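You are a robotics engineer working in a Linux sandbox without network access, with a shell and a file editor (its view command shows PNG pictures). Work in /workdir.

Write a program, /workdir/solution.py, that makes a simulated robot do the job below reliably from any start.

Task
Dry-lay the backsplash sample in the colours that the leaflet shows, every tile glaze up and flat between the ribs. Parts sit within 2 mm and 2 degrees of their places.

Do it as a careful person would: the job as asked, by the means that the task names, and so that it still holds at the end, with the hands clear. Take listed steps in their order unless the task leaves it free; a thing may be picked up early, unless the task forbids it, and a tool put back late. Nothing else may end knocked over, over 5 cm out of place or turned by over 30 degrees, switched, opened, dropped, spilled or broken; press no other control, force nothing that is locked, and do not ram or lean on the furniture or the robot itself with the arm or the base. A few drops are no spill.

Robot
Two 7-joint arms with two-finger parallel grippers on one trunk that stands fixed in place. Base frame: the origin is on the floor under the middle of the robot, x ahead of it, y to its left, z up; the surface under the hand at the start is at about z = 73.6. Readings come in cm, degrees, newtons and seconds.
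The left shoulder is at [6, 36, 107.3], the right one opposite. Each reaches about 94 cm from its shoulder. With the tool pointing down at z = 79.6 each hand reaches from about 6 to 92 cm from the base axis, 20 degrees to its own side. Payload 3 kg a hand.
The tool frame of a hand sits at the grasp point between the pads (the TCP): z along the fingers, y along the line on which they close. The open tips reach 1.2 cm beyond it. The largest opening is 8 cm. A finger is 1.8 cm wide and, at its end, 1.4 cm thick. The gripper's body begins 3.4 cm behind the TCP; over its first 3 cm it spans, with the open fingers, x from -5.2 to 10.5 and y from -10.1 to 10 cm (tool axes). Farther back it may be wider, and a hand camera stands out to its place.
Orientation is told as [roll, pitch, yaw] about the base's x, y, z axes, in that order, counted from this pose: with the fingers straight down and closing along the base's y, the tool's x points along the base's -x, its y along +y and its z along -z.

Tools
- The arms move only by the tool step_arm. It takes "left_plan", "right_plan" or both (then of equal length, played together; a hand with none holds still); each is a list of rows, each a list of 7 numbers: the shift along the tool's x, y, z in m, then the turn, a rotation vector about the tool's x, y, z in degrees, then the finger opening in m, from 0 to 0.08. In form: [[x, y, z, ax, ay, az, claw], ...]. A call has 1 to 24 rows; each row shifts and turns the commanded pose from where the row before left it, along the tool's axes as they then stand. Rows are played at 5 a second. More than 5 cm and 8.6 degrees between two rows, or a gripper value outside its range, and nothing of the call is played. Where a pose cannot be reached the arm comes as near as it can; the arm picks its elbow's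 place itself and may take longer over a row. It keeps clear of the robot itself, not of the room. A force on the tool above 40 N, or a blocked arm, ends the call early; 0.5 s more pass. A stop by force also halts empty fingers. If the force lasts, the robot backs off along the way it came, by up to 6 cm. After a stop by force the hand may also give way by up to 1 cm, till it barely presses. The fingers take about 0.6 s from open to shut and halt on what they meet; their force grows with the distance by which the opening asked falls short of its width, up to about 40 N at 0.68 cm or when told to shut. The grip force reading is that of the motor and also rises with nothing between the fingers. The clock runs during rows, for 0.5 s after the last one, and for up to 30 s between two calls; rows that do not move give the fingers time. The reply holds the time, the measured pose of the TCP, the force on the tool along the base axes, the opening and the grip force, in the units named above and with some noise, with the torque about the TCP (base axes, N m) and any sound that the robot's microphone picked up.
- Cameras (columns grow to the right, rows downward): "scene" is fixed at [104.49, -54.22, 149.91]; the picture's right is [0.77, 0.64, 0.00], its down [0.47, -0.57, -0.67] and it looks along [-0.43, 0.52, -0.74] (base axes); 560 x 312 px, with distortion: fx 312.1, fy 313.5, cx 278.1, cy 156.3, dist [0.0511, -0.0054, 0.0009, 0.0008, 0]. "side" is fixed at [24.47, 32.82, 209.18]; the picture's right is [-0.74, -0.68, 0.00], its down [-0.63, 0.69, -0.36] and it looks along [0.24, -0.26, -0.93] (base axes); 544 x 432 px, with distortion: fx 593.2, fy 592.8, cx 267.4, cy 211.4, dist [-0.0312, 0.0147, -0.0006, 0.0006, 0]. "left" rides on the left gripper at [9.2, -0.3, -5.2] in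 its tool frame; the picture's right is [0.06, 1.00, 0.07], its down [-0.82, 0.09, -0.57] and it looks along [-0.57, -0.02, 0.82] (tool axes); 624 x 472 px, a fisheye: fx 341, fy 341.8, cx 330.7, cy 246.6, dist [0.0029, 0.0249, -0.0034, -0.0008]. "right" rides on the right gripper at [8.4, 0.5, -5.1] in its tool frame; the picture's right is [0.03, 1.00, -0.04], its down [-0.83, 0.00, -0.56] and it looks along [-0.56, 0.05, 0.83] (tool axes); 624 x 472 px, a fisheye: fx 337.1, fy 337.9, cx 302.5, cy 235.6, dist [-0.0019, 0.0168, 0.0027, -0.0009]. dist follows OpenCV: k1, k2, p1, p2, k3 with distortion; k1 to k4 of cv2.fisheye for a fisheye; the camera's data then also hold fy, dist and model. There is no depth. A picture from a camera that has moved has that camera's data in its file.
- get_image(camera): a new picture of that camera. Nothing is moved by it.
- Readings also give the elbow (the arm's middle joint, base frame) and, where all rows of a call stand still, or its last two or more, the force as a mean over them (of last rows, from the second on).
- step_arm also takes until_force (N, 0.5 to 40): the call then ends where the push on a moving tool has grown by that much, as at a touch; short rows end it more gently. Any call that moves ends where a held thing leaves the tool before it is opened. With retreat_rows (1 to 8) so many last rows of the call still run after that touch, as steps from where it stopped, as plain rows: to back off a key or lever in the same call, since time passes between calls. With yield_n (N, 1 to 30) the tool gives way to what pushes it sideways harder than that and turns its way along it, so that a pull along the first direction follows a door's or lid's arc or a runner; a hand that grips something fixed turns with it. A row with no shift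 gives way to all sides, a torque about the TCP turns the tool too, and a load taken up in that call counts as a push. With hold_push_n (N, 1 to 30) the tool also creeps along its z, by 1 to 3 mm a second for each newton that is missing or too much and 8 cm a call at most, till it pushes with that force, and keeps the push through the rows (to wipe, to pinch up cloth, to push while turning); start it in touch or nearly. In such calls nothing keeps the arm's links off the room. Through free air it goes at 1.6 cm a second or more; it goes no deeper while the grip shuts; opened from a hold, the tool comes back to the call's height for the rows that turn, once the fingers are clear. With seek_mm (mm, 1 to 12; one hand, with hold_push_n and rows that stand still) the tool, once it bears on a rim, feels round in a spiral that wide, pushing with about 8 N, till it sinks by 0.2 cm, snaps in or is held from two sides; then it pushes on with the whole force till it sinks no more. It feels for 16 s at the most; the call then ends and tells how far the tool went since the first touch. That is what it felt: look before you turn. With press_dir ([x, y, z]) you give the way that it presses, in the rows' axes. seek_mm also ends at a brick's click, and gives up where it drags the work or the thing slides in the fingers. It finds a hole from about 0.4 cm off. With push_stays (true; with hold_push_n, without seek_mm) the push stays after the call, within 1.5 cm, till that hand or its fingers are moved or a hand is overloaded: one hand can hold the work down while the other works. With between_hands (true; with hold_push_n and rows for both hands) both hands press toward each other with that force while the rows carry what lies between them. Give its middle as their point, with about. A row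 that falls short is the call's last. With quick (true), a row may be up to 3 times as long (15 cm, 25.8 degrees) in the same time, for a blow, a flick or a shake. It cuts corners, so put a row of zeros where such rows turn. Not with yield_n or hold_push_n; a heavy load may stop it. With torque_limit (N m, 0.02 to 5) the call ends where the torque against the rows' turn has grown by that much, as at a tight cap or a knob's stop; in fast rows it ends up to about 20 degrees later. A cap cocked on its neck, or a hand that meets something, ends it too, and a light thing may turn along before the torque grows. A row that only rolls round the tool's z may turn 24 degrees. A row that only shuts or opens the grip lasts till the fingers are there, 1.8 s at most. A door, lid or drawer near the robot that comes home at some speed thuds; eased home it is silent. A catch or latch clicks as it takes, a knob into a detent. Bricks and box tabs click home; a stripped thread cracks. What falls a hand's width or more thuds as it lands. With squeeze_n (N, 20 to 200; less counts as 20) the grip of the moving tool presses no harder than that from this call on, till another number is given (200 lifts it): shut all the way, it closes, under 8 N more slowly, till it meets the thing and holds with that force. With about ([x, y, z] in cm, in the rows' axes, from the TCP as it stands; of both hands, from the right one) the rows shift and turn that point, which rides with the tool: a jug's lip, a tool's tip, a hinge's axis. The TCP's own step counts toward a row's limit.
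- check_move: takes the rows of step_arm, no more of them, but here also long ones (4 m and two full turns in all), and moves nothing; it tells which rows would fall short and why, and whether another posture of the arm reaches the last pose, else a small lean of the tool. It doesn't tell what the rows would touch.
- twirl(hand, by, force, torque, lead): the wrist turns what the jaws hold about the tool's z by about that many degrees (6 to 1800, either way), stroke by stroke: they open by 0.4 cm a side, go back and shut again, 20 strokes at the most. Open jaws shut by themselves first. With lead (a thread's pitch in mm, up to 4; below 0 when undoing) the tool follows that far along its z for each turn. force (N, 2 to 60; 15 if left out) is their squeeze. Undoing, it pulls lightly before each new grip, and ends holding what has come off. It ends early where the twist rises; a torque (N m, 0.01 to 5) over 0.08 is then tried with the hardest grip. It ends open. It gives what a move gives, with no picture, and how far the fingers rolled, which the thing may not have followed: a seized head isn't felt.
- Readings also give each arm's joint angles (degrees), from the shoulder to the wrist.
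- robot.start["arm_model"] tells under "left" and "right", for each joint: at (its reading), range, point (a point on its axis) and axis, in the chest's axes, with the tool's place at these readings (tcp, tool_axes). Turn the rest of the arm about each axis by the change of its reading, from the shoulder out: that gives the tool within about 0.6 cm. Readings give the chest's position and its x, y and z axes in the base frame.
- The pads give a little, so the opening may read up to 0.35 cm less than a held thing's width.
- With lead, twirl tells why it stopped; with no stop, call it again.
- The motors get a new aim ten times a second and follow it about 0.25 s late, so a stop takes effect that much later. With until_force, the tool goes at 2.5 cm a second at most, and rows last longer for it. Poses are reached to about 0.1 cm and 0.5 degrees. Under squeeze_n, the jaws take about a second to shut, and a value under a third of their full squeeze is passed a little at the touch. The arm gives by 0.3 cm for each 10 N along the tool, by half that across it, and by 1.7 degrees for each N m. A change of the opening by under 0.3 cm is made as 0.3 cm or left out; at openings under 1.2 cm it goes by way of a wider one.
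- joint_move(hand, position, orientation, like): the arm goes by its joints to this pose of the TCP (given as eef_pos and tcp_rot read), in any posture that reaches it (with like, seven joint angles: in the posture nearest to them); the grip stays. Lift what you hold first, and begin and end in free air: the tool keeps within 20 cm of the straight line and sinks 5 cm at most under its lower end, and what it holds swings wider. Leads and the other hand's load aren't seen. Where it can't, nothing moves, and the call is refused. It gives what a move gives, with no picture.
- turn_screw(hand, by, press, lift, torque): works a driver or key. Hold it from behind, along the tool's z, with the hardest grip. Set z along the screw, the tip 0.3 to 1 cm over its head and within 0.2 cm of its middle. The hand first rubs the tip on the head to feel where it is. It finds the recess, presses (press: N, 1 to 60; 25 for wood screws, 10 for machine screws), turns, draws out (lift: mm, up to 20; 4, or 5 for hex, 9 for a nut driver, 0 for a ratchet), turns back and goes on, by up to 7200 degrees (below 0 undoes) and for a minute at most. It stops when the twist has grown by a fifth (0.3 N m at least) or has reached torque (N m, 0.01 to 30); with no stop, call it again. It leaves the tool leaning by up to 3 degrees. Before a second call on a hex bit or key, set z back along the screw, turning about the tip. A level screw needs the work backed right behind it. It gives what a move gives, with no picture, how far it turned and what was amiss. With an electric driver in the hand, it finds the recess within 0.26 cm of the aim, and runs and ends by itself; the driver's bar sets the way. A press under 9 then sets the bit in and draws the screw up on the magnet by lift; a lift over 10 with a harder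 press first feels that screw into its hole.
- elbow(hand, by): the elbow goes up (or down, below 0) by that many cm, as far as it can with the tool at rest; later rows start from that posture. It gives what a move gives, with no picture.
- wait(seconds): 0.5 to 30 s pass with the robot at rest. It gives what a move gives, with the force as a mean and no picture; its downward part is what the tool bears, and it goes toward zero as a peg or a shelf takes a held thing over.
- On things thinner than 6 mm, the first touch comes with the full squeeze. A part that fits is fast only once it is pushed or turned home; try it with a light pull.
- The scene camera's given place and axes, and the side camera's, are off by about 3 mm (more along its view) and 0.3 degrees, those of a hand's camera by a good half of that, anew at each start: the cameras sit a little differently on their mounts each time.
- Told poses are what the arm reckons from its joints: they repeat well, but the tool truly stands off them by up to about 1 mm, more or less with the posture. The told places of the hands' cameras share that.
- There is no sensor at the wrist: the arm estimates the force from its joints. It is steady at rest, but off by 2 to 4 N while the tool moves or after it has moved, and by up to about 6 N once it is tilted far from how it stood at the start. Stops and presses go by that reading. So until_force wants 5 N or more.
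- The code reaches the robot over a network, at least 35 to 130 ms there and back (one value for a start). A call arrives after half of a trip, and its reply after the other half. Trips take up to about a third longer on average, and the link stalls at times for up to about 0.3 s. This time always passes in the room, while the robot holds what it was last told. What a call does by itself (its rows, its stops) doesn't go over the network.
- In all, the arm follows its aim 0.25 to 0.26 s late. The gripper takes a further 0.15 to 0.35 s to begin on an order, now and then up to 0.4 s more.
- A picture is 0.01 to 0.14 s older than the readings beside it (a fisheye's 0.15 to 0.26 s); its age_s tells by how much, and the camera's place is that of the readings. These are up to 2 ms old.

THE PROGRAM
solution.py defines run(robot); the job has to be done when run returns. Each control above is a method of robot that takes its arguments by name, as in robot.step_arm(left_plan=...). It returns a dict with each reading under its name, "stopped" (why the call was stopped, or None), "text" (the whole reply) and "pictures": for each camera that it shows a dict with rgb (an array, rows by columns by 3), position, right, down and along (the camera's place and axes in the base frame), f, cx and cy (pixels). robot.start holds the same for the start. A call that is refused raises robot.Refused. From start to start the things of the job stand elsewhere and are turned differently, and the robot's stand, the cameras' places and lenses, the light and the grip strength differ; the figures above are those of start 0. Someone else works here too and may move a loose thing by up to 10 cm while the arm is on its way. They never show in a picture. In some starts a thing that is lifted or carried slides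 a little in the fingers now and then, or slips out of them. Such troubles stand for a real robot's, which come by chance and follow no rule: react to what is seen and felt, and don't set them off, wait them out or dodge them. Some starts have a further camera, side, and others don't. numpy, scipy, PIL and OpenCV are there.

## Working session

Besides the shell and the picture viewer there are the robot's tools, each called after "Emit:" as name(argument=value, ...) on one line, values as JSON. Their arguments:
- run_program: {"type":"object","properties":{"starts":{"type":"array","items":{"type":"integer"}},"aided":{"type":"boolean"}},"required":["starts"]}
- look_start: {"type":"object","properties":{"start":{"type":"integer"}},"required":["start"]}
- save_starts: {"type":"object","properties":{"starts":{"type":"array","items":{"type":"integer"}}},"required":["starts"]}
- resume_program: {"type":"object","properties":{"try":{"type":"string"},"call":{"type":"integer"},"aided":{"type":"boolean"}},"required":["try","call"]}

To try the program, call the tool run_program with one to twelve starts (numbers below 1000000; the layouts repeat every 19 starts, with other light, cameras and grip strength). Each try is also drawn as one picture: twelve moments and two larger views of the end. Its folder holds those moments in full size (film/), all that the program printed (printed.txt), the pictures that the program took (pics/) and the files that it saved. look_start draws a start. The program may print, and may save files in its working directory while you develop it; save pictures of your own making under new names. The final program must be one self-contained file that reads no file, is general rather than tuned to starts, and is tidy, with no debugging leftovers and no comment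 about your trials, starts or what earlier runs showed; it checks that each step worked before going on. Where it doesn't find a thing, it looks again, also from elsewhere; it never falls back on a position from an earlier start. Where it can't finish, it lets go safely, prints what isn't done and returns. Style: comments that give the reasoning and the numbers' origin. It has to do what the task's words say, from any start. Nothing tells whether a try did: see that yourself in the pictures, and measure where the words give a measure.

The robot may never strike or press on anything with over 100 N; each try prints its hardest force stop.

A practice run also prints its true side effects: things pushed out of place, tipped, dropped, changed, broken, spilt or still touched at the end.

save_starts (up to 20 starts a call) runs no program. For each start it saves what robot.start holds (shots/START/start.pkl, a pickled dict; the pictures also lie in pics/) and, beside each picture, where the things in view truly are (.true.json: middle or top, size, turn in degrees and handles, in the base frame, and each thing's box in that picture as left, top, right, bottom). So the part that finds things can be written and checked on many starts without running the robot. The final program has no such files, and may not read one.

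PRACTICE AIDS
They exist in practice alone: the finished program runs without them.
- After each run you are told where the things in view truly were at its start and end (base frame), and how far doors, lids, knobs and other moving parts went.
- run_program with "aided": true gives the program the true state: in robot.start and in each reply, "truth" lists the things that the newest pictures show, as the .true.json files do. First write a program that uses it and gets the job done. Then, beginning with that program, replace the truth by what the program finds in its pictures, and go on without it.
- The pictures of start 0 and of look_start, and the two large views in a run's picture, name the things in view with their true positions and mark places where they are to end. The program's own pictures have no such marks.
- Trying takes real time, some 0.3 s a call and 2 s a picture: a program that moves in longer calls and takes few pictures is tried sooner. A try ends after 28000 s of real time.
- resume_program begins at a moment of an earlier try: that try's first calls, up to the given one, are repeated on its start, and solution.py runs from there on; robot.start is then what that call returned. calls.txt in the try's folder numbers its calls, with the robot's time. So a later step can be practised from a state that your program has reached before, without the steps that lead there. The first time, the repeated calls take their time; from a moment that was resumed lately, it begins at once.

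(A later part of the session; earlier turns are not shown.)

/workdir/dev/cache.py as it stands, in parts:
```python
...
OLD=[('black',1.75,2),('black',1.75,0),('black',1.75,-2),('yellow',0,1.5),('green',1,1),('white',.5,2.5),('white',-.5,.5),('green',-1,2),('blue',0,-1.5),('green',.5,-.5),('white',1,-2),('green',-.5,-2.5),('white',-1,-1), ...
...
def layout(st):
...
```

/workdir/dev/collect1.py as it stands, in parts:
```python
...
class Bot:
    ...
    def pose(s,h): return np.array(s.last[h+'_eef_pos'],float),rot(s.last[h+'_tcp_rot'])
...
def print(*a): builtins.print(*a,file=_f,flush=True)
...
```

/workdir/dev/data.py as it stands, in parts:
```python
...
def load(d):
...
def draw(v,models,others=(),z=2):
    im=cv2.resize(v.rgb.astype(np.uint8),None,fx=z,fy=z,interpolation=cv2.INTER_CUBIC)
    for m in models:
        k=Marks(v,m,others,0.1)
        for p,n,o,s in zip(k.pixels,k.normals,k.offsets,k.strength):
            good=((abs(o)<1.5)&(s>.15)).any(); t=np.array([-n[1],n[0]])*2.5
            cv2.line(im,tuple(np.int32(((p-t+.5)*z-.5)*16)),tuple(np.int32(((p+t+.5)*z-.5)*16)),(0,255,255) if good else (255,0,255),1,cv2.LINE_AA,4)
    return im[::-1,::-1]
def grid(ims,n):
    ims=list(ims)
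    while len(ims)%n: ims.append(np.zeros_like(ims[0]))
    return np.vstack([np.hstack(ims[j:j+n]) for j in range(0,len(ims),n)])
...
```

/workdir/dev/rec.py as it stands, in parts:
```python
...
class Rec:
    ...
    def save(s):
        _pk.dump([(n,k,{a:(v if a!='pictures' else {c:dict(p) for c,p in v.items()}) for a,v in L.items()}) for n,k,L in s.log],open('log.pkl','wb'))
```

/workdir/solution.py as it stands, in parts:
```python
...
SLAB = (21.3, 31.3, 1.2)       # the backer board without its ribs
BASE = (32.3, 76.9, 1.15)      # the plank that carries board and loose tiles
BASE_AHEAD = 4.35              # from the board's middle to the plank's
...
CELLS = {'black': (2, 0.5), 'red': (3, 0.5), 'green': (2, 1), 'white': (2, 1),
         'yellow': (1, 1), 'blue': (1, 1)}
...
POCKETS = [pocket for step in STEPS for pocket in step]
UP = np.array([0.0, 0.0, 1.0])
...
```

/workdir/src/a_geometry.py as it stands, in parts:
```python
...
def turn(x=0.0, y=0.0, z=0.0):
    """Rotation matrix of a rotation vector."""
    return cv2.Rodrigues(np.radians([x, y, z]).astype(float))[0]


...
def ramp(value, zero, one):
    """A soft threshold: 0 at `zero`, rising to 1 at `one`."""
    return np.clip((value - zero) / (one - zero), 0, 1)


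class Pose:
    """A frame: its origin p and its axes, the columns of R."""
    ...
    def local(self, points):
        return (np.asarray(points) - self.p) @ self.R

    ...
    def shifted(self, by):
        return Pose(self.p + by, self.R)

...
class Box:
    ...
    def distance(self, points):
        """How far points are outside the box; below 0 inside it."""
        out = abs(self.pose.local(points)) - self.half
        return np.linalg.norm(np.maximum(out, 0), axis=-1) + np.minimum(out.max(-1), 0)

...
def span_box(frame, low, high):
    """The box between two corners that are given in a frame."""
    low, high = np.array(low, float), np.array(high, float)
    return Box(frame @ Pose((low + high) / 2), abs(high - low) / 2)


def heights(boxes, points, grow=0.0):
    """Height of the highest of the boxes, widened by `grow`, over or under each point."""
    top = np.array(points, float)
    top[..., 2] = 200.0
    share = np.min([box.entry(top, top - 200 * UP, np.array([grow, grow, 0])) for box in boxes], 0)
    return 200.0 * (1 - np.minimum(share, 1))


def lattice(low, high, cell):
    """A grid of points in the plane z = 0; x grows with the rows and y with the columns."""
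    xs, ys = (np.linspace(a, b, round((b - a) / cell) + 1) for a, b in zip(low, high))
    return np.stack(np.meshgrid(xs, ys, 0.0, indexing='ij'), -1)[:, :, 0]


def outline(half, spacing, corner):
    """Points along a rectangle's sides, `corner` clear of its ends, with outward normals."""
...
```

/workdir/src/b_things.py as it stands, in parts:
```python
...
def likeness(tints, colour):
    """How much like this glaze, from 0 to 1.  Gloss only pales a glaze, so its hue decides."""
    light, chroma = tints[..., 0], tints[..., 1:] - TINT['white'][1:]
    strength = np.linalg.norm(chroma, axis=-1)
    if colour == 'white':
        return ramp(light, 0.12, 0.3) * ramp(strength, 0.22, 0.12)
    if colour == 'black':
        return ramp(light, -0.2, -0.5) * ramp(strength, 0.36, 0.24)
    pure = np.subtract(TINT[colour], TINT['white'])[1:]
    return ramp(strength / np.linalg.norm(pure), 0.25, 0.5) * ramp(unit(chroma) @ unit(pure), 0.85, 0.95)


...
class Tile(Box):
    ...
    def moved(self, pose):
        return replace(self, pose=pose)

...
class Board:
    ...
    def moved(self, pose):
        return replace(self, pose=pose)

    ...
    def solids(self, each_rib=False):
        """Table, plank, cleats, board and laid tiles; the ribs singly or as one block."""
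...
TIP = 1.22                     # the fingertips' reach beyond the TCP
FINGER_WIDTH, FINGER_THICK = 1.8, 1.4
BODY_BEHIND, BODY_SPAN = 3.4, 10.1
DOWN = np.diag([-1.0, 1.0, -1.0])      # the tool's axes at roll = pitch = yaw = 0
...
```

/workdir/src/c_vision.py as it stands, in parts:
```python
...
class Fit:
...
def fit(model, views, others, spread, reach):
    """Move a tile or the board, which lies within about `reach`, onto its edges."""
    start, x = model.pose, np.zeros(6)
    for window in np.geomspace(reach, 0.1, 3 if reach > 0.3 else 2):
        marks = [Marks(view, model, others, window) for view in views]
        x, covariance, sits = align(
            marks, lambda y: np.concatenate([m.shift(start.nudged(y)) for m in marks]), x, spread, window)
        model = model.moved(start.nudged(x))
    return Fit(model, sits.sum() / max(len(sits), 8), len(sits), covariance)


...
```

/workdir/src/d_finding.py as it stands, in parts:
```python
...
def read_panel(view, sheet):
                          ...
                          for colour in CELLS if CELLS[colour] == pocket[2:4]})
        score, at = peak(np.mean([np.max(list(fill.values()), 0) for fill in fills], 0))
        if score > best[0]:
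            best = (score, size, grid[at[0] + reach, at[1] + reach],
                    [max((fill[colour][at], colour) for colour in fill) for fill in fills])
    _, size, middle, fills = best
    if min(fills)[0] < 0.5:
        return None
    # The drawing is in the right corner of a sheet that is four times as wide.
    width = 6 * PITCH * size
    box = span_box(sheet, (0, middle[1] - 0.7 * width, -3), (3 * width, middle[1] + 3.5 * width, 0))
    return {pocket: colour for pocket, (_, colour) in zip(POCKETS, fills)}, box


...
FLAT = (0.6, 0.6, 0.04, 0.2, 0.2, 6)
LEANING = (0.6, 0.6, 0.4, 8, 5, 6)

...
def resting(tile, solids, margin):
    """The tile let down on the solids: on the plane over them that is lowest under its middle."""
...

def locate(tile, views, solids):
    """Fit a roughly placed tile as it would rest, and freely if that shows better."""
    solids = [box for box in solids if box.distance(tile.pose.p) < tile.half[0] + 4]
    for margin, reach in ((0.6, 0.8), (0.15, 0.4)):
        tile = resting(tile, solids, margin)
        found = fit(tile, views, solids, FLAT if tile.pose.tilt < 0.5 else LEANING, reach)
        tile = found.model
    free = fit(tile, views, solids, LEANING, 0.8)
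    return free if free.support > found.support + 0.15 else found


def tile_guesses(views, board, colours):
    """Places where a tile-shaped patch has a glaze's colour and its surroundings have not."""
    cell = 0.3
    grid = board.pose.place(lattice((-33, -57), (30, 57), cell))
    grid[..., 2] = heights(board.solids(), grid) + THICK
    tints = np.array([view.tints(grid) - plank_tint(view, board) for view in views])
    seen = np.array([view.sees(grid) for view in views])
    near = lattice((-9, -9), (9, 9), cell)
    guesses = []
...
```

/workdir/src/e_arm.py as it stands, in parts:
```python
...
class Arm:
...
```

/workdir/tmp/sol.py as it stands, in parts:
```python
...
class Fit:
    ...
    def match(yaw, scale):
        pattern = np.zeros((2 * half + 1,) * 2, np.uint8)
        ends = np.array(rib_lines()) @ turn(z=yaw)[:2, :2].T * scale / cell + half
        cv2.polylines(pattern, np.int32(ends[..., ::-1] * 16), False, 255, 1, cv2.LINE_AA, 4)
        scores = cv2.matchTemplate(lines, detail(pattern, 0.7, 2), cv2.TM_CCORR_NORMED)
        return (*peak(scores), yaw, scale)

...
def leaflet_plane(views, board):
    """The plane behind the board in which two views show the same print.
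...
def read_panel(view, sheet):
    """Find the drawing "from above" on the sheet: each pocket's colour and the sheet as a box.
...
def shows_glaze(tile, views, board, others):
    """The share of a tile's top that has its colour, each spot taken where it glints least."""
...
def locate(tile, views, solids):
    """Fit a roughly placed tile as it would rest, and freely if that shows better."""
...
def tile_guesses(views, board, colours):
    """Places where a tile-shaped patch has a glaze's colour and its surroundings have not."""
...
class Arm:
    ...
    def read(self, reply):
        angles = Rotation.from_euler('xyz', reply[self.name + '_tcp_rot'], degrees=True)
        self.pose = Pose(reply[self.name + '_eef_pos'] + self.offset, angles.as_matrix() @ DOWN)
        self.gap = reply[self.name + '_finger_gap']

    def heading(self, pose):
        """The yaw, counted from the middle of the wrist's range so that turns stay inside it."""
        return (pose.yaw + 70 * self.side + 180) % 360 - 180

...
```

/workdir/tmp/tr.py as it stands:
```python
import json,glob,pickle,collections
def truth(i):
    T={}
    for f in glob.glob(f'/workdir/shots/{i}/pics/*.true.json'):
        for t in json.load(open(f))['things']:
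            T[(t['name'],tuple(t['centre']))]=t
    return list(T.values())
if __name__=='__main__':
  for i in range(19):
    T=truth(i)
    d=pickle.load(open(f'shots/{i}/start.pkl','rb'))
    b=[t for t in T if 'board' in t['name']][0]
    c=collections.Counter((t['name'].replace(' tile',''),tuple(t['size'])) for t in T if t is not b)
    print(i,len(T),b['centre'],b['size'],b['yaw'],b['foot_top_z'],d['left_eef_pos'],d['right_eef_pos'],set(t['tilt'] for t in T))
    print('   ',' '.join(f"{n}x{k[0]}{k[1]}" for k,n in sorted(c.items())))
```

```bash
cd /workdir && cat > dev/t_find.py <<'E'
import sys,time; sys.path.insert(0,'/workdir/dev')
from cache import *
WANT={(u,w):c for c,u,w in OLD}
ims=[]
for st in (1,3,10,14,15,17):
    V,B=pickle.load(open(f'/workdir/tmp/look{st}.pkl','rb')); b=B['left']; t=time.time()
    vs=[v for v in V if v.tag=='leaf']; sh=leaflet_plane(vs,b)
    print(st,b.pose.local(sh.p),'tilt %.1f yaw %.1f'%(sh.tilt,sh.yaw),'t%.1f'%(time.time()-t))
    for v in vs:
        r=read_panel(v,sh); print('   ',r and all(WANT[p[:2]]==c for p,c in r[0].items()),r and (b.pose.local(r[1].pose.p),r[1].half*2),'t%.1f'%(time.time()-t))
    vs=[v for v in V if v.tag=='survey']; T=layout(st)[1]; t=time.time()
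    tiles=[]; rej=[]; errs=[]
    for g in tile_guesses(vs,b,CELLS):
        f=locate(g,vs,b.solids(True)+tiles); m=f.model; dup=not all(o.distance(m.pose.p)>.2 for o in tiles); gl=shows_glaze(m,vs,b,tiles)
        q=min([q for q in T if q.colour==m.colour],key=lambda q:np.linalg.norm(q.pose.p-m.pose.p))
        if f.support>.55 and f.count>20 and not dup and gl>.6:
            tiles.append(m); errs.append([*(m.pose.p-q.pose.p),(m.pose.yaw-q.pose.yaw+45)%90-45,m.pose.tilt,f.support,gl])
        else: rej.append('%s %.2f %.2f%s'%(m.colour[:3],f.support,gl,' dup'*dup))
    print('  ',len(tiles),np.min(errs,0),np.max(errs,0),rej,'t%.1f'%(time.time()-t))
E
python dev/t_find.py
```

```text
1 [23.95 -0.   -2.35] tilt 60.1 yaw 2.7 t1.2
    True (array([35.32,  5.5 , 14.47]), array([40.5, 56.7,  3. ])) t2.1
    True (array([35.32,  5.6 , 14.47]), array([40.5, 56.7,  3. ])) t2.9
   15 [-0.07 -0.14 -0.11 -0.46  0.13  0.65  0.75] [2.33 0.21 0.06 0.52 0.31 1.   1.  ] ['red 0.38 0.75', 'bla 0.68 0.00', 'yel 0.17 0.85', 'whi 0.54 0.56', 'whi 0.48 0.56', 'bla 0.83 0.61', 'whi 0.28 0.31', 'bla 0.41 0.54', 'yel 0.24 0.77', 'yel 0.37 0.57', 'yel 0.30 0.89', 'bla 0.36 0.33', 'yel 0.26 0.60', 'yel 0.46 0.47', 'gre 0.31 0.68', 'red 0.24 0.55'] t6.2
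3 [24.57  0.   -2.35] tilt 58.2 yaw 3.3 t0.8
    True (array([35.36,  8.17, 12.01]), array([35.64, 49.9 ,  3.  ])) t1.6
    True (array([35.36,  8.17, 12.01]), array([35.64, 49.9 ,  3.  ])) t2.4
   17 [-8.47 -5.02 -0.31 -0.44  0.04  0.56  0.61] [ 9.27 17.36  0.68 25.13 46.57  1.    1.  ] ['bla 0.53 0.48', 'whi 0.38 0.68', 'whi 0.37 0.71', 'bla 0.37 0.06', 'gre 0.28 0.66', 'whi 0.41 0.49', 'red 0.37 0.85', 'red 0.46 0.72', 'red 0.39 0.82', 'red 0.30 0.56', 'bla 0.28 0.31'] t6.3
10 [23.75 -0.   -2.35] tilt 61.0 yaw 2.0 t0.7
    True (array([33.27,  7.89, 12.51]), array([35.64, 49.9 ,  3.  ])) t1.4
    True (array([33.27,  7.89, 12.51]), array([35.64, 49.9 ,  3.  ])) t2.1
   17 [-21.03  -1.21  -1.16 -28.44   0.01   0.58   0.64] [11.15 19.5   1.04 15.46 16.51  0.97  1.  ] ['bla 0.31 0.86', 'whi 0.33 0.52', 'bla 0.31 0.11', 'bla 0.47 0.63', 'whi 0.36 0.41', 'red 0.29 0.45', 'whi 0.40 0.41', 'gre 0.48 0.76', 'yel 0.29 0.40', 'red 0.31 0.75'] t4.6
14 [22.38 -0.   -2.35] tilt 58.8 yaw -2.4 t0.6
    True (array([33.46,  8.04, 13.76]), array([39.48, 55.27,  3.  ])) t1.3
    True (array([33.7 ,  8.53, 14.2 ]), array([40.5, 56.7,  3. ])) t2.0
   15 [-20.84  -0.51  -0.15  -7.54   0.05   0.56   0.64] [ 2.25  0.13  0.97  0.51 29.6   1.    1.  ] ['gre 0.53 0.68', 'red 0.46 0.80', 'red 0.77 0.67', 'whi 0.51 0.34', 'whi 0.41 0.35', 'yel 0.34 0.61', 'red 0.35 0.77', 'bla 0.52 0.70', 'red 0.43 0.68', 'bla 0.47 0.39', 'bla 0.62 0.00', 'red 0.27 0.66', 'gre 0.26 0.75', 'whi 0.31 0.75', 'yel 0.12 0.70'] t4.8
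15 [21.88  0.   -2.35] tilt 59.8 yaw 3.8 t0.7
    True (array([33.05,  8.16, 14.39]), array([40.5, 56.7,  3. ])) t1.3
    True (array([33.05,  8.16, 14.39]), array([40.5, 56.7,  3. ])) t1.8
   15 [-0.05 -1.09 -0.37 -0.68  0.03  0.77  0.82] [ 5.33  0.03  0.09 42.03 46.06  1.    1.  ] ['red 0.40 0.67', 'bla 0.69 0.58', 'bla 0.34 0.44', 'bla 0.48 0.30', 'bla 0.88 0.42', 'red 0.30 0.78', 'gre 0.24 0.64', 'red 0.25 0.46', 'whi 0.36 0.09', 'red 0.40 0.53'] t4.1
17 [22.86 -0.   -2.35] tilt 61.3 yaw -4.1 t0.7
    True (array([34.06,  6.77, 14.68]), array([40.5, 56.7,  3. ])) t1.3
    True (array([34.06,  6.77, 14.68]), array([40.5, 56.7,  3. ])) t2.0
   15 [-0.02 -0.06 -1.14 -0.47  0.05  0.75  0.64] [ 6.86  4.37  0.08  9.44 21.94  1.    1.  ] ['red 0.46 0.54', 'whi 0.33 0.70', 'bla 0.48 0.60', 'whi 0.31 0.52', 'bla 0.18 0.37', 'bla 0.75 0.52', 'gre 0.49 0.50', 'red 0.35 0.59', 'gre 0.25 0.53', 'whi 0.54 0.56', 'gre 0.31 0.67', 'red 0.36 0.35'] t4.5
```

```bash
cd /workdir && python - <<'E'
s=open('src/d_finding.py').read()
s=s.replace("a sheet that is four times as wide.","a sheet that is 3.3 times as wide.").replace("(3 * width, middle[1] + 3.5 * width, 0)","(2.5 * width, middle[1] + 2.7 * width, 0)").replace("[65]","[60]")
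open('src/d_finding.py','w').write(s)
E
cat > dev/t_find.py <<'E'
import sys,time; sys.path.insert(0,'/workdir/dev')
from cache import *
ims=[]
for st in (1,3,10,14,15,17):
    V,B=pickle.load(open(f'/workdir/tmp/look{st}.pkl','rb')); b=B['left']; t=time.time()
    vs=[v for v in V if v.tag in sys.argv[1:]]; T=layout(st)[1]; t=time.time()
    tiles=[]; rej=[]; errs=[]
    for g in tile_guesses(vs,b,CELLS):
        f=locate(g,vs,b.solids(True)+tiles); m=f.model; dup=not all(o.distance(m.pose.p)>.2 for o in tiles); gl=shows_glaze(m,vs,b,tiles)
        q=min([q for q in T if q.colour==m.colour],key=lambda q:np.linalg.norm(q.pose.p-m.pose.p))
        if f.support>.55 and f.count>20 and not dup and gl>.6:
            tiles.append(m); e=np.array([*(m.pose.p-q.pose.p),(m.pose.yaw-q.pose.yaw+45)%90-45,m.pose.tilt,f.support,gl])
            if abs(e[:3]).max()>.3 or e[4]>1: print('  BAD',m.colour,b.pose.local(m.pose.p),e,f.count,'guess',g.pose.p-q.pose.p)
            else: errs.append(e)
        elif f.support>.5: rej.append('%s %.2f %.2f%s'%(m.colour[:3],f.support,gl,' dup'*dup))
    print(st,len(errs),np.min(errs,0),np.max(errs,0),rej,'t%.1f'%(time.time()-t))
    if st in(14,17): ims+=[draw(v,tiles,(),1) for v in vs[-4:-1]]
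save('a.png',grid(ims,3))
E
python dev/t_find.py survey first
```

```text
  BAD red [ 15.66 -29.76  -0.9 ] [ 0.04 -0.06 -0.28 -0.01 32.88  0.98  1.  ] 160 guess [-0.62 -0.04  0.  ]
  BAD black [ 5.85 24.05 -0.2 ] [-11.    10.82   0.35 -40.56   7.31   0.58   0.62] 67 guess [-11.16  11.06  -0.07]
1 14 [-0.08 -0.15 -0.1  -0.5   0.14  0.79  1.  ] [0.08 0.04 0.09 0.48 0.43 0.99 1.  ] ['whi 0.57 0.54', 'bla 0.60 0.04', 'bla 0.60 0.01', 'yel 0.55 0.39', 'yel 0.55 0.35'] t9.7
  BAD red [25.4  -8.71 -0.79] [ 9.24 17.36 -0.28  5.05 12.91  0.64  0.97] 347 guess [10.19 18.04 -1.14]
3 15 [-0.15 -0.13 -0.18 -0.39  0.03  0.83  1.  ] [0.17 0.18 0.04 0.56 0.37 1.   1.  ] ['bla 0.53 0.83', 'bla 0.54 0.87', 'bla 0.53 0.06'] t6.4
10 15 [-0.21 -0.12 -0.04 -0.88  0.02  0.81  0.98] [0.02 0.04 0.13 0.36 0.3  0.97 1.  ] ['whi 0.56 0.32'] t6.1
  BAD red [ 24.93 -11.48  -0.61] [ 9.64 17.03 -0.1  23.58 10.2   0.65  0.9 ] 361 guess [11.06 16.37 -1.32]
14 15 [-0.09 -0.02 -0.14 -0.42  0.05  0.71  1.  ] [0.13 0.12 0.01 0.55 0.3  1.   1.  ] ['bla 0.53 0.58', 'bla 0.52 0.61', 'bla 0.58 0.56', 'whi 0.55 0.30'] t6.7
  BAD black [-11.42   8.52  -0.63] [-26.6   -5.04  -0.02 -36.92   0.07   0.65   0.67] 67 guess [-26.29  -4.86   0.03]
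15 15 [-0.05 -0.07  0.01 -0.66  0.04  0.76  1.  ] [0.07 0.02 0.11 0.51 0.28 1.   1.  ] ['bla 0.57 0.57', 'bla 0.52 0.20'] t6.3
  BAD black [21.5   1.46 -2.1 ] [ 6.35  2.14 -1.45  9.68  6.97  0.72  0.79] 99 guess [ 5.58  2.81 -1.12]
  BAD black [21.81  8.33 -2.19] [ 3.8  -2.72 -1.53 10.15 17.17  0.73  0.93] 152 guess [ 3.03 -2.01 -1.11]
17 15 [-0.02 -0.06 -0.04 -0.39  0.02  0.83  0.96] [0.14 0.14 0.08 0.4  0.23 1.   1.  ] ['bla 0.69 0.45'] t5.6
```

```bash
cd /workdir && python - <<'E'
s=open('src/d_finding.py').read()
a=s.index("def locate("); b=s.index("def tile_guesses")
s=s[:a]+'''def locate(guess, views, solids):
    """Fit a roughly placed tile as it would rest on the solids.

    A side shows as two parallel edges and the fit may settle on the wrong one,
    so a poor fit is tried again from either side of the guess.
    """
    solids = [box for box in solids if box.distance(guess.pose.p) < guess.half[0] + 4]
    best = None
    for shift in ((0, 0), (0, 0.5), (0, -0.5), (0.7, 0), (-0.7, 0)):
        tile = guess.moved(guess.pose @ Pose([*shift, 0]))
        for margin, reach in ((0.5, 0.7), (0.15, 0.35)):
            tile = resting(tile, solids, margin)
            found = fit(tile, views, solids, FLAT if tile.pose.tilt < 0.5 else LEANING, reach)
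            tile = found.model
        best = found if best is None or found.support > best.support else best
        if not 0.4 < best.support < 0.88:
            break
    return best


'''+s[b:]
s=s.replace("LEANING = (0.6, 0.6, 0.4, 8, 5, 6)","LEANING = (0.6, 0.6, 0.1, 2, 1.5, 6)")
open('src/d_finding.py','w').write(s)
E
sed -i 's/gl>.6/gl>.75/' dev/t_find.py; python dev/t_find.py survey first;  python dev/t_find.py survey
```

```text
1 15 [-0.08 -0.15 -0.1  -0.49  0.14  0.79  1.  ] [0.08 0.04 0.09 0.48 0.43 0.99 1.  ] [] t7.5
3 15 [-0.15 -0.13 -0.18 -0.39  0.03  0.83  1.  ] [0.17 0.18 0.04 0.56 0.37 1.   1.  ] ['bla 0.55 0.82', 'bla 0.54 0.43'] t7.6
10 15 [-0.21 -0.12 -0.05 -0.88  0.02  0.81  0.98] [0.02 0.04 0.13 0.35 0.3  0.97 1.  ] [] t9.4
14 15 [-0.09 -0.02 -0.14 -0.42  0.05  0.71  1.  ] [0.13 0.12 0.01 0.52 0.3  1.   1.  ] ['bla 0.53 0.44', 'red 0.51 0.52'] t9.7
15 15 [-0.05 -0.07  0.01 -0.66  0.04  0.76  1.  ] [0.07 0.02 0.11 0.51 0.28 1.   1.  ] ['bla 0.65 0.67', 'bla 0.55 0.62'] t8.2
  BAD black [21.25  9.12 -1.79] [ 3.29 -1.91 -1.13 13.62  0.1   0.8   0.81] 85 guess [ 3.03 -2.01 -1.11]
17 15 [-0.02 -0.06 -0.04 -0.39  0.02  0.83  0.96] [0.14 0.14 0.08 0.4  0.23 1.   1.  ] ['bla 0.80 0.40', 'bla 0.79 0.59'] t9.0
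1 15 [-0.07 -0.14 -0.11 -0.46  0.13  0.81  1.  ] [0.08 0.08 0.06 0.52 0.31 1.   1.  ] ['bla 0.62 0.00'] t8.9
3 14 [-0.12 -0.14 -0.17 -0.44  0.04  0.81  1.  ] [ 0.16  0.17 -0.01  0.64  0.26  1.    1.  ] ['whi 0.63 0.59', 'bla 0.92 0.59'] t7.3
10 15 [-0.2  -0.12 -0.04 -2.4   0.01  0.66  0.98] [0.01 0.06 0.12 0.53 0.18 0.97 1.  ] ['bla 0.58 0.68'] t8.4
  BAD white [-4.59 27.4  -0.62] [ 1.57 -0.34 -0.06  0.6   0.04  0.68  0.78] 31 guess [ 2.25 -0.51 -0.1 ]
14 13 [-0.09 -0.01 -0.15 -0.59  0.06  0.65  1.  ] [ 0.12  0.13 -0.03  0.45  0.21  1.    1.  ] ['gre 0.53 0.68', 'red 0.77 0.67', 'bla 0.57 0.57', 'bla 0.55 0.68', 'bla 0.72 0.08'] t9.2
  BAD black [20.32 11.28 -0.68] [  5.06  -1.48  -0.04 -40.83  46.72   0.78   0.89] 153 guess [ 5.12 -1.06 -1.06]
15 14 [-0.05 -0.08 -0.03 -0.69  0.03  0.82  1.  ] [0.07 0.03 0.09 0.99 0.16 1.   1.  ] ['bla 0.67 0.56', 'bla 0.81 0.41'] t8.5
  BAD black [21.37  3.47 -1.19] [ 6.32  4.14 -0.54 13.19 41.06  0.72  0.83] 162 guess [ 5.91  3.39 -1.12]
17 13 [-0.02 -0.06 -0.04 -0.47  0.05  0.81  1.  ] [0.14 0.13 0.08 0.55 0.15 1.   1.  ] ['bla 0.78 0.50', 'bla 0.57 0.32', 'gre 0.55 0.50'] t8.7
```

```bash
cd /workdir && python - <<'E'
s=open('src/c_vision.py').read()
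s=s.replace('''    return Fit(model, sits.sum() / max(len(sits), 8), len(sits), covariance)
''','''    # A narrow tile's short ends count as much as its long sides, which any stripe would match.
    lengthwise = np.concatenate([abs(m.along[:, 0]) > 0.5 for m in marks])
    support = np.mean([sits[use].sum() / max(use.sum(), 3) for use in (lengthwise, ~lengthwise)])
    return Fit(model, support, len(sits), covariance)
''')
open('src/c_vision.py','w').write(s)
s=open('src/b_things.py').read()
s=s.replace("ramp(light, -0.2, -0.5)","ramp(light, -0.3, -0.6)")
open('src/b_things.py','w').write(s)
E
python dev/t_find.py survey first &  python dev/t_find.py survey > tmp/o.txt; wait; cat tmp/o.txt
```

```text
1 15 [-0.08 -0.15 -0.1  -0.49  0.14  0.79  1.  ] [0.08 0.04 0.09 0.48 0.43 1.   1.  ] [] t7.9
3 15 [-0.15 -0.13 -0.18 -0.39  0.03  0.83  1.  ] [0.17 0.18 0.04 0.56 0.37 1.   1.  ] ['red 0.52 0.56'] t6.9
10 15 [-0.21 -0.12 -0.05 -0.88  0.02  0.78  0.98] [0.02 0.04 0.13 0.35 0.3  0.96 1.  ] [] t6.7
14 15 [-0.09 -0.02 -0.14 -0.42  0.05  0.74  1.  ] [0.13 0.12 0.01 0.52 0.3  1.   1.  ] [] t7.3
15 15 [-0.05 -0.07  0.01 -0.66  0.04  0.8   1.  ] [0.07 0.02 0.11 0.51 0.28 1.   1.  ] ['bla 0.56 0.53', 'bla 0.54 0.55'] t7.2
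  BAD black [21.6  11.58 -1.42] [ 3.76  0.53 -0.76 15.26 44.69  0.65  0.76] 209 guess [ 3.15  0.38 -1.11]
17 15 [-0.02 -0.06 -0.04 -0.39  0.02  0.85  0.96] [0.14 0.14 0.08 0.4  0.23 1.   1.  ] ['bla 0.56 0.69'] t6.9
1 15 [-0.07 -0.14 -0.11 -0.46  0.13  0.81  1.  ] [0.08 0.08 0.06 0.53 0.31 1.   1.  ] ['bla 0.75 0.00', 'yel 0.53 0.90'] t6.4
3 14 [-0.12 -0.14 -0.17 -0.44  0.04  0.81  0.93] [ 0.16  0.17 -0.01  0.64  0.26  1.    1.  ] ['whi 0.63 0.59', 'bla 0.83 0.42'] t4.7
  BAD black [  5.86 -23.41  -0.42] [-10.3   -8.47   0.24 -18.15  38.91   0.69   0.94] 34 guess [-10.77  -9.05   0.03]
10 15 [-0.2  -0.12 -0.04 -2.4   0.01  0.72  0.98] [0.01 0.06 0.12 0.53 0.18 0.97 1.  ] ['bla 0.64 0.55'] t5.7
14 13 [-0.09 -0.01 -0.15 -0.59  0.06  0.69  0.96] [ 0.12  0.13 -0.03  0.45  0.21  1.    1.  ] ['gre 0.51 0.68', 'red 0.73 0.67', 'bla 0.61 0.27', 'bla 0.70 0.00'] t6.3
15 15 [-0.05 -0.08 -0.03 -0.69  0.01  0.73  1.  ] [0.07 0.03 0.09 0.99 0.16 1.   1.  ] ['bla 0.54 0.40', 'bla 0.79 0.22', 'bla 0.63 0.06'] t5.4
17 14 [-0.02 -0.06 -0.04 -0.47  0.05  0.82  0.98] [0.14 0.13 0.08 0.55 0.15 1.   1.  ] ['bla 0.64 0.74', 'bla 0.65 0.63', 'bla 0.62 0.64', 'gre 0.50 0.50'] t7.7
```

```bash
cd /workdir && python - <<'E'
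s=open('src/b_things.py').read()
s=s.rstrip('\n')+'''


def hand_points(gap, margin):
    """Points on the hand's underside, in tool axes; `margin` widens the fingers."""
    half = np.array([FINGER_WIDTH / 2, FINGER_THICK]) + margin
    pad = lattice((-half[0], gap / 2), (half[0], gap / 2 + half[1]), 0.5).reshape(-1, 3)
    finger = np.vstack([pad + TIP * UP, pad + 0.4 * UP, pad + [0, 0.6, -0.7]])
    # The body and the camera's bracket keep half a centimetre clear.
    body = lattice((-3.5, -BODY_SPAN - 0.5), (3.5, BODY_SPAN + 0.5), 1.8).reshape(-1, 3)
    bracket = lattice((-5.7, -3.5), (11.5, 3.5), 1.8).reshape(-1, 3)
    return np.vstack([finger, finger * [1, -1, 1], np.vstack([body, bracket]) - (BODY_BEHIND - 0.4) * UP])


'''
open('src/b_things.py','w').write(s)
E
cat > src/f_planning.py <<'E'
# ----------------------------------------------------------------- planning
# The fingertips take a tile by its top 0.3 cm only.  When they come down on
# the neighbours, its underside is then 0.2 cm down between the ribs.
GRIP_DEPTH = 0.3
PLAY = 0.3                     # the fingers come down this much wider than the tile
SLACK = 0.7                    # an arm stays this far short of its full stretch


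def turns_of(tile):
    """The turns about its z that leave a tile looking the same."""
    return [Pose(R=turn(z=yaw)) for yaw in range(0, 360, 90 if tile.half[0] == tile.half[1] else 180)]


def holds_of(tile, square_on):
    """Poses of the tool in a tile's axes in which it grips the tile, each with a cost.

    Only a grip that is square on will do for laying.  A leaning hand reaches
    farther and clears the leaflet, as long as one fingertip stays over the
    plank while the other still gets below the tile's edge.
    """
    leans = [(0, 0)] if square_on else itertools.product((0, 0.24, -0.24, 0.46, -0.46), (0, 10, -10, 20, -20))
    offsets = [x for x in np.arange(-3, 4) * 0.8 if abs(x) < min(tile.half[0] - 1.3, 1.7 if square_on else 3)]
    for (stagger, pitch), offset, turned in itertools.product(leans, offsets, turns_of(tile)):
        if square_on and offset < 0 and tile.half[0] - offset > 7.5:
            continue           # the near end would be out of the camera's sight
        roll = np.degrees(np.arctan(stagger / (2 * tile.half[1])))
        depth = GRIP_DEPTH + 0.42 * abs(stagger) - 0.8 * abs(np.sin(np.radians(pitch)))
        tips = Pose([offset, 0, tile.half[2] - depth], turn(x=roll) @ turn(y=pitch) @ DOWN)
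        yield abs(offset) + 6 * abs(stagger) + abs(pitch) / 6, turned @ tips @ Pose(-TIP * UP)


@dataclass
class Grip:
    arm: Arm
    tile: Tile
    hold: Pose


class Scene:
    """What is known of the table, and what the arms can do on it."""

    def __init__(self, arms, board, leaflet):
        self.arms, self.board, self.leaflet = arms, board, leaflet
        self.loose = []
        self.margin = 0.1      # room beside the fingers: twice the error of a close look

    def solids(self, but=None, each_rib=False):
        return self.board.solids(each_rib) + [self.leaflet] + [t for t in self.loose if t is not but]

    def clear(self, tool, gap, solids):
        points = tool.place(hand_points(gap, self.margin))
        return all(box.distance(points).min() > 0.02 for box in solids)

    def laying_pose(self, arm, pocket, tile, hold):
        """Where the tool stands when the tile that it holds lies in the pocket."""
        seat = self.board.seat(pocket)
        return min((seat @ turned @ hold for turned in turns_of(tile)),
                   key=lambda tool: abs(arm.heading(tool) - 40 * arm.side))

    def layers(self, pocket):
        """The arms that reach this pocket, the nearer first."""
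        tool = self.board.seat(pocket) @ Pose(2 * UP)
        slack = {arm: arm.slack(Pose(tool.p, DOWN)) for arm in self.arms}
        return sorted((arm for arm in self.arms if slack[arm] > SLACK), key=lambda arm: -slack[arm])

    def grips(self, tile, arms, square_on, solids):
        """The grips on a tile that are in reach and have room, best first."""
        options = []
        for cost, hold in holds_of(tile, square_on):
            tool = tile.pose @ hold
            for arm in arms:
                if arm.slack(tool) > SLACK and tool.tilt < 35:
                    # With the camera on the robot's side, the wrist has least to turn.
                    twist = abs(arm.heading(tool) - 40 * arm.side)
                    options.append((cost + twist / 100 - arm.slack(tool) / 50, arm, hold))
        solids = [box for box in solids if box.distance(tile.pose.p) < 16]
        for cost, arm, hold in sorted(options, key=lambda option: option[0]):
            if self.clear(tile.pose @ hold, 2 * tile.half[1] + PLAY, solids):
                yield cost, Grip(arm, tile, hold)

    def laying_grip(self, tile, pocket, solids):
        """The best grip with which this tile goes straight to the pocket: (cost, grip) or None."""
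        return next(((cost, grip) for cost, grip in self.grips(tile, self.layers(pocket), True, solids)
                     if grip.arm.slack(self.laying_pose(grip.arm, pocket, tile, grip.hold)) > SLACK), None)

    def free_place(self, grip, pocket):
        """A pose on the table before the plank from which the tile can go on to the pocket."""
        board, tile = self.board, grip.tile
        front = (BASE_AHEAD - BASE[0] / 2) * board.scale - tile.half[1] - 3
        height = tile.half[2] - (SLAB[2] + BASE[2]) * board.scale
        places = [board.pose @ Pose([x, y, height], turn(z=90)) @ turned for x in (front, front - 6)
                  for y in range(-30, 31, 3) for turned in turns_of(tile)]
        solids = self.solids(but=tile)

        def cost(place):
            turning = abs(grip.arm.heading(place @ grip.hold) - grip.arm.heading(tile.pose @ grip.hold))
            return (np.linalg.norm(place.p - tile.pose.p) + np.linalg.norm(place.p - board.seat(pocket).p)
                    + turning / 10)

        for place in sorted(places, key=cost):
            tool = place @ grip.hold
            if (grip.arm.slack(tool) > 3 * SLACK
                    and all(t.distance(place.p) > tile.half[0] + 3 for t in self.loose if t is not tile)
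                    and self.clear(tool, 2 * tile.half[1] + PLAY, solids)
                    and self.laying_grip(tile.moved(place), pocket, solids)):
                return place
        return None

    def pressing_poses(self, tile):
        """Arms and poses with the shut fingertips on a tile's middle, the most upright first."""
        top = tile.pose.place(tile.half[2] * UP)
        corners = lattice((-FINGER_WIDTH / 2, -FINGER_THICK), (FINGER_WIDTH / 2, FINGER_THICK), 2) + TIP * UP
        for lean, yaw in itertools.product((0, 8, 15, 25), (0, -90, -180)):
            for arm in sorted(self.arms, key=lambda arm: np.linalg.norm(top - arm.shoulder)):
                x, y, _ = top - arm.shoulder
                R = turn(z=np.degrees(np.arctan2(y, x))) @ turn(y=-lean) @ turn(z=yaw * arm.side) @ DOWN
                tips = corners.reshape(-1, 3) @ R.T
                depth = tips @ tile.pose.R[:, 2]
                yield arm, Pose(top - tips[depth < depth.min() + 0.1].mean(0), R)

    def slides(self, tile):
        """Shifts by which a fingertip can slide the tile without its meeting anything or tipping.

        Yields (arm, pose of the tool, shift), the shortest first.
        """
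        solids = self.solids(but=tile)
        rim = tile.pose.place(outline(tile.half + 0.15, 0.5, 0)[0])
        foot = tile.pose.place(outline(tile.half * 0.5, 2, 0)[0] - tile.half[2] * UP)
        ways = [turn(z=angle)[:, 0] for angle in self.board.pose.yaw + np.arange(0, 360, 22.5)]
        presses = [(arm, tool) for arm, tool in self.pressing_poses(tile)
                   if arm.slack(tool) > SLACK and self.clear(tool, 0, solids)]
        for length in range(1, 15):
            ways = [way for way in ways if (heights(solids, rim + length * way) < rim[:, 2]).all()
                    and (heights(solids, foot + length * way) > heights(solids, foot).min() - 0.1).all()]
            for way in ways:
                for arm, tool in presses:
                    end = tool.shifted(length * way)
                    if arm.slack(end) > SLACK and self.clear(end, 0, solids):
                        yield arm, tool, length * way
                        break

    def plan(self, tiles, pocket):
        """The next thing to do to get one of these tiles to the pocket.

        Laying it at once is best.  Next best is a short slide that gives the
        fingers room or brings it in reach, then carrying it to the table
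        between both arms, and last a slide after which that can be done.
        """
        def fetch(tile, solids):
            for cost, grip in itertools.islice(self.grips(tile, self.arms, False, solids), 12):
                place = self.free_place(grip, pocket)
                if place:
                    return cost, grip, place
            return None

        def lay(tile, solids):
            return self.laying_grip(tile, pocket, solids)

        for kind, test, longest in (('lay', lay, 4), ('fetch', fetch, 15)):
            options = list(filter(None, (test(tile, self.solids(but=tile)) for tile in tiles)))
            if options:
                return kind, min(options, key=lambda option: option[0])[1:]
            for tile in tiles:
                solids = self.solids(but=tile)
                for arm, tool, shift in self.slides(tile):
                    length = np.linalg.norm(shift)
                    if length > longest + 0.5:
                        break
                    # A slide may fall a little short, so it has to serve 0.4 cm before its end too.
                    if all(test(tile.moved(tile.pose.shifted(k * shift)), solids) for k in (1 - 0.4 / length, 1)):
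                        options.append((length, arm, tile, tool, shift))
                        break
            if options:
                return 'slide', min(options, key=lambda option: option[0])[1:]
        return None, ()


E
cat > dev/t_plan.py <<'E'
import sys,time; sys.path.insert(0,'/workdir/dev')
from cache import *
WANT={(u,w):c for c,u,w in OLD}
class Rb: start=pickle.load(open('/workdir/shots/0/start.pkl','rb'))
arms=[Arm(Rb,h) for h in('left','right')]
for st in eval(sys.argv[1]):
    b,T=layout(st); t0=time.time()
    sheet=b.pose@Pose([22.2,0,-2.35],turn(y=-60))
    sc=Scene(arms,b,span_box(sheet,(0,-21,-3),(33,25,0))); sc.loose=[resting(t,b.solids(),.5) for t in T]; out=[]
    for pk in POCKETS:
        col=WANT[pk[:2]]; s=col[0]+':'
        for _ in range(5):
            kind,a=sc.plan([t for t in sc.loose if t.colour==col],pk)
            if kind=='lay':
                g=a[0]; sc.loose.remove(g.tile); b.laid[pk]=col; o=np.hypot(*g.hold.p[:2]); s+=g.arm.name[0]+('%.1f'%o if o>.1 else ''); break
            if kind=='fetch': g,pl=a; r=g.hold.R[2]; s+='F%s(%.1f,r%d,p%d)'%(g.arm.name[0],np.hypot(*(g.hold@Pose(TIP*UP)).p[:2]),round(np.degrees(np.arcsin(r[1]))),round(np.degrees(np.arcsin(r[0])))); g.tile.pose=pl
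            elif kind=='slide': arm,t,tool,sh=a; t.pose=t.pose.shifted(sh); s+='S(%.0f,%.0f°)'%(np.linalg.norm(sh),tool.tilt)
            else: s+='!!!!!'; break
        out.append(s)
    print(st,' '.join(out),'t%.0f'%(time.time()-t0),flush=True)
E
python dev/t_plan.py "range(10)" > tmp/o.txt & python dev/t_plan.py "range(10,19)" > tmp/o2.txt; wait; cat tmp/o.txt tmp/o2.txt
```

```text
0 b:l b:S(1,0°)r0.8 b:Fl(0.0,r11,p0)r g:r w:l w:r g:l y:l g:l w:r g:l w:r b:r r:l r:r t1
1 b:l0.8 b:S(2,0°)r0.8 b:Fl(0.0,r12,p0)r g:r w:l w:l g:r y:l g:l w:l g:r w:r b:r r:l r:r t1
2 b:S(1,0°)l1.6 b:S(3,15°)l0.8 b:S(4,0°)r g:l w:l w:r g:r y:r g:l w:l g:r w:r b:l r:r r:l t1
3 b:l b:l b:S(1,0°)l1.6 g:l w:l w:r g:l y:l g:r w:l g:S(1,0°)r w:r1.6 b:r r:r r:S(1,0°)l t0
4 b:S(2,0°)r0.8 b:S(3,0°)l0.8 b:S(4,0°)r g:r w:r w:r g:l y:r g:l w:r g:l w:l b:l r:r r:l0.8 t1
5 b:l1.6 b:S(1,8°)r1.6 b:S(2,0°)r0.8 g:l w:l w:r g:l y:r g:r w:r g:S(1,0°)l w:r b:l r:r r:l t0
6 b:S(1,0°)l1.6 b:r1.6 b:S(4,15°)l0.8 g:l w:r w:r g:l y:l g:l w:l g:S(1,0°)r w:r b:r r:l r:r t1
7 b:l0.8 b:r1.6 b:r1.6 g:r w:r w:l g:l y:l g:l w:l g:r w:r b:r r:r r:S(3,0°)l t0
8 b:l0.8 b:r1.6 b:Fl(0.0,r6,p0)r g:r w:l w:l g:r y:r g:l w:l g:r w:r0.8 b:l r:l r:r t0
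9 b:S(1,0°)r0.8 b:S(1,0°)r0.8 b:Fl(0.0,r12,p0)r g:r w:l w:l g:r y:r g:S(1,0°)r w:l g:r w:l b:l r:r r:l t1
10 b:S(2,0°)l b:S(1,0°)r0.8 b:S(4,0°)l g:l w:r w:l g:l y:l g:l w:S(1,0°)r g:S(1,0°)r w:r b:r r:r r:l t1
11 b:l b:r1.6 b:S(3,0°)r1.6 g:r w:l w:r g:l y:r g:r w:r g:S(4,0°)l0.8 w:l b:l r:r r:l t1
12 b:r0.8 b:S(1,0°)l1.6 b:S(3,0°)r g:r w:r w:l g:l y:l g:r w:l g:l w:r b:r r:l r:r t1
13 b:Fr(0.0,r-12,p-10)l b:S(4,0°)r b:!!!!! g:r w:l w:r g:l y:l g:r w:r g:l w:l b:r r:r r:S(4,15°)l t1
14 b:S(2,0°)r b:S(2,8°)r b:Fr(0.8,r-12,p-10)r g:r w:l w:l g:r y:l g:r w:r g:Fl(0.0,r0,p0)r w:l b:r r:r r:S(4,15°)l t1
15 b:S(2,15°)l1.6 b:S(2,8°)r b:!!!!! g:r w:l w:r g:l y:l g:r w:r g:l0.8 w:l b:r r:r r:S(3,8°)l t1
16 b:S(1,0°)l b:Fr(0.0,r-12,p0)r b:Fl(1.6,r12,p0)r g:l w:r w:r g:l y:r g:r w:S(1,0°)r g:l w:l b:l r:S(1,0°)l r:S(3,8°)r t1
17 b:S(1,8°)l b:S(1,0°)r b:S(4,0°)l g:l w:l w:r g:l y:l g:r w:r g:l w:r b:r r:l r:r t1
18 b:S(1,0°)r1.6 b:S(2,0°)l0.8 b:S(4,8°)r g:r w:l w:r g:l y:l g:r w:r g:l w:l b:r r:l r:r t1
```

```bash
cd /workdir && cat > tmp/v2.py <<'E'
import sys,time; sys.path.insert(0,'/workdir/dev')
from cache import *
class Rb: start=pickle.load(open('/workdir/shots/0/start.pkl','rb'))
arms=[Arm(Rb,h) for h in('left','right')]
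for st in (13,14,15,16,1):
    b,T=layout(st)
    sheet=b.pose@Pose([22.2,0,-2.35],turn(y=-60))
    sc=Scene(arms,b,span_box(sheet,(0,-21,-3),(33,25,0))); sc.loose=[resting(t,b.solids(),.5) for t in T]
    print(st,b.pose.p,b.pose.yaw,b.scale)
    for t in sc.loose:
        if t.colour=='black':
            so=sc.solids(but=t)
            o=[(a.slack(t.pose@h),c,(t.pose@h).tilt) for c,h in holds_of(t,False) for a in arms if sc.clear(t.pose@h,2*t.half[1]+PLAY,so)]
            p=[(a.slack(tool),tool.tilt,tool.yaw) for a,tool in sc.pressing_poses(t) if sc.clear(tool,0,so)]
            print('  ',t.pose.p,b.pose.local(t.pose.p),'%.0f'%t.pose.yaw,np.array([a.slack(Pose(t.pose.p+1.5*UP,DOWN)) for a in arms]),np.array(max(o,default=0)),np.array(max(p)))
E
python tmp/v2.py
```

```text
13 [66.2 -4.2 77. ] -5.0 1.0223642172523961
   [ 82.9  -20.    76.36] [ 18.01 -14.28  -0.64] -71 [-14.89   1.6 ] [ 5.84  6.83 15.24] [   8.25   25.   -168.26]
   [83.3  -3.5  76.36] [16.97  2.19 -0.64] -121 [-6.61 -3.67] [ 3.08  6.83 15.24] [ 0.46 15.   22.79]
   [84.3   5.9  76.36] [17.15 11.64 -0.64] -119 [-3.71 -8.59] [ 0.64  6.83 15.24] [  0.42  15.   -21.03]
14 [ 66.6 -12.9  76.1] -5.0 1.0223642172523961
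   [ 81.   -28.7   75.46] [ 15.72 -14.48  -0.64] -88 [-18.88   4.64] [ 8.5   5.16 11.56] [  11.15   25.   -174.45]
   [ 82.5  -12.9   75.46] [15.84  1.39 -0.64] 71 [-10.67   0.13] [ 6.32  6.83 15.24] [   6.72   25.   -163.21]
   [82.7  -1.1  75.46] [15.01 13.16 -0.64] 90 [-5.12 -4.19] [ 1.43  8.49 22.98] [-0.1  15.   24.46]
15 [68.4 -3.  76.6] 1.0 0.9744408945686901
   [ 83.7  -14.1   75.99] [ 15.1  -11.37  -0.61] -80 [-12.26  -0.61] [ 3.65  6.83 15.66] [   6.03   25.   -164.27]
   [84.7  -0.1  75.99] [16.35  2.62 -0.61] -120 [-6.43 -6.34] [ 0.5   6.83 15.66] [-2.22 15.   24.51]
   [83.4  10.3  75.99] [15.23 13.04 -0.61] 129 [ -1.44 -10.  ] [ 5.36  6.83 15.66] [  5.22  25.   161.63]
16 [67.1 -0.3 76.1] 5.0 1.0031948881789137
   [ 84.4  -10.5   75.47] [ 16.35 -11.67  -0.63] 115 [-11.03  -2.38] [ 1.89  6.83 15.4 ] [   4.25   25.   -161.99]
   [82.1   1.7  75.47] [15.12  0.69 -0.63] 89 [-3.41 -4.84] [ 2.18  6.83 15.4 ] [  0.68  15.   -24.27]
   [81.6  12.9  75.47] [15.6  11.89 -0.63] -82 [ 0.98 -9.91] [ 6.63  6.83 15.4 ] [  7.55  25.   163.  ]
1 [63.5 -0.8 76.5] 3.0000000000000004 0.9968051118210862
   [ 80.2  -13.1   75.88] [ 16.03 -13.16  -0.62] 76 [-8.82  2.42] [ 8.45  6.83 15.46] [   9.01   25.   -162.86]
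   [80.3   2.3  75.88] [16.94  2.22 -0.62] -80 [-1.48 -3.46] [ 4.75  6.83 15.46] [  2.61  15.   -24.4 ]
   [79.2  12.7  75.88] [16.39 12.66 -0.62] -136 [ 3.24 -7.76] [10.03  8.49 23.12] [  9.82  25.   162.34]
```

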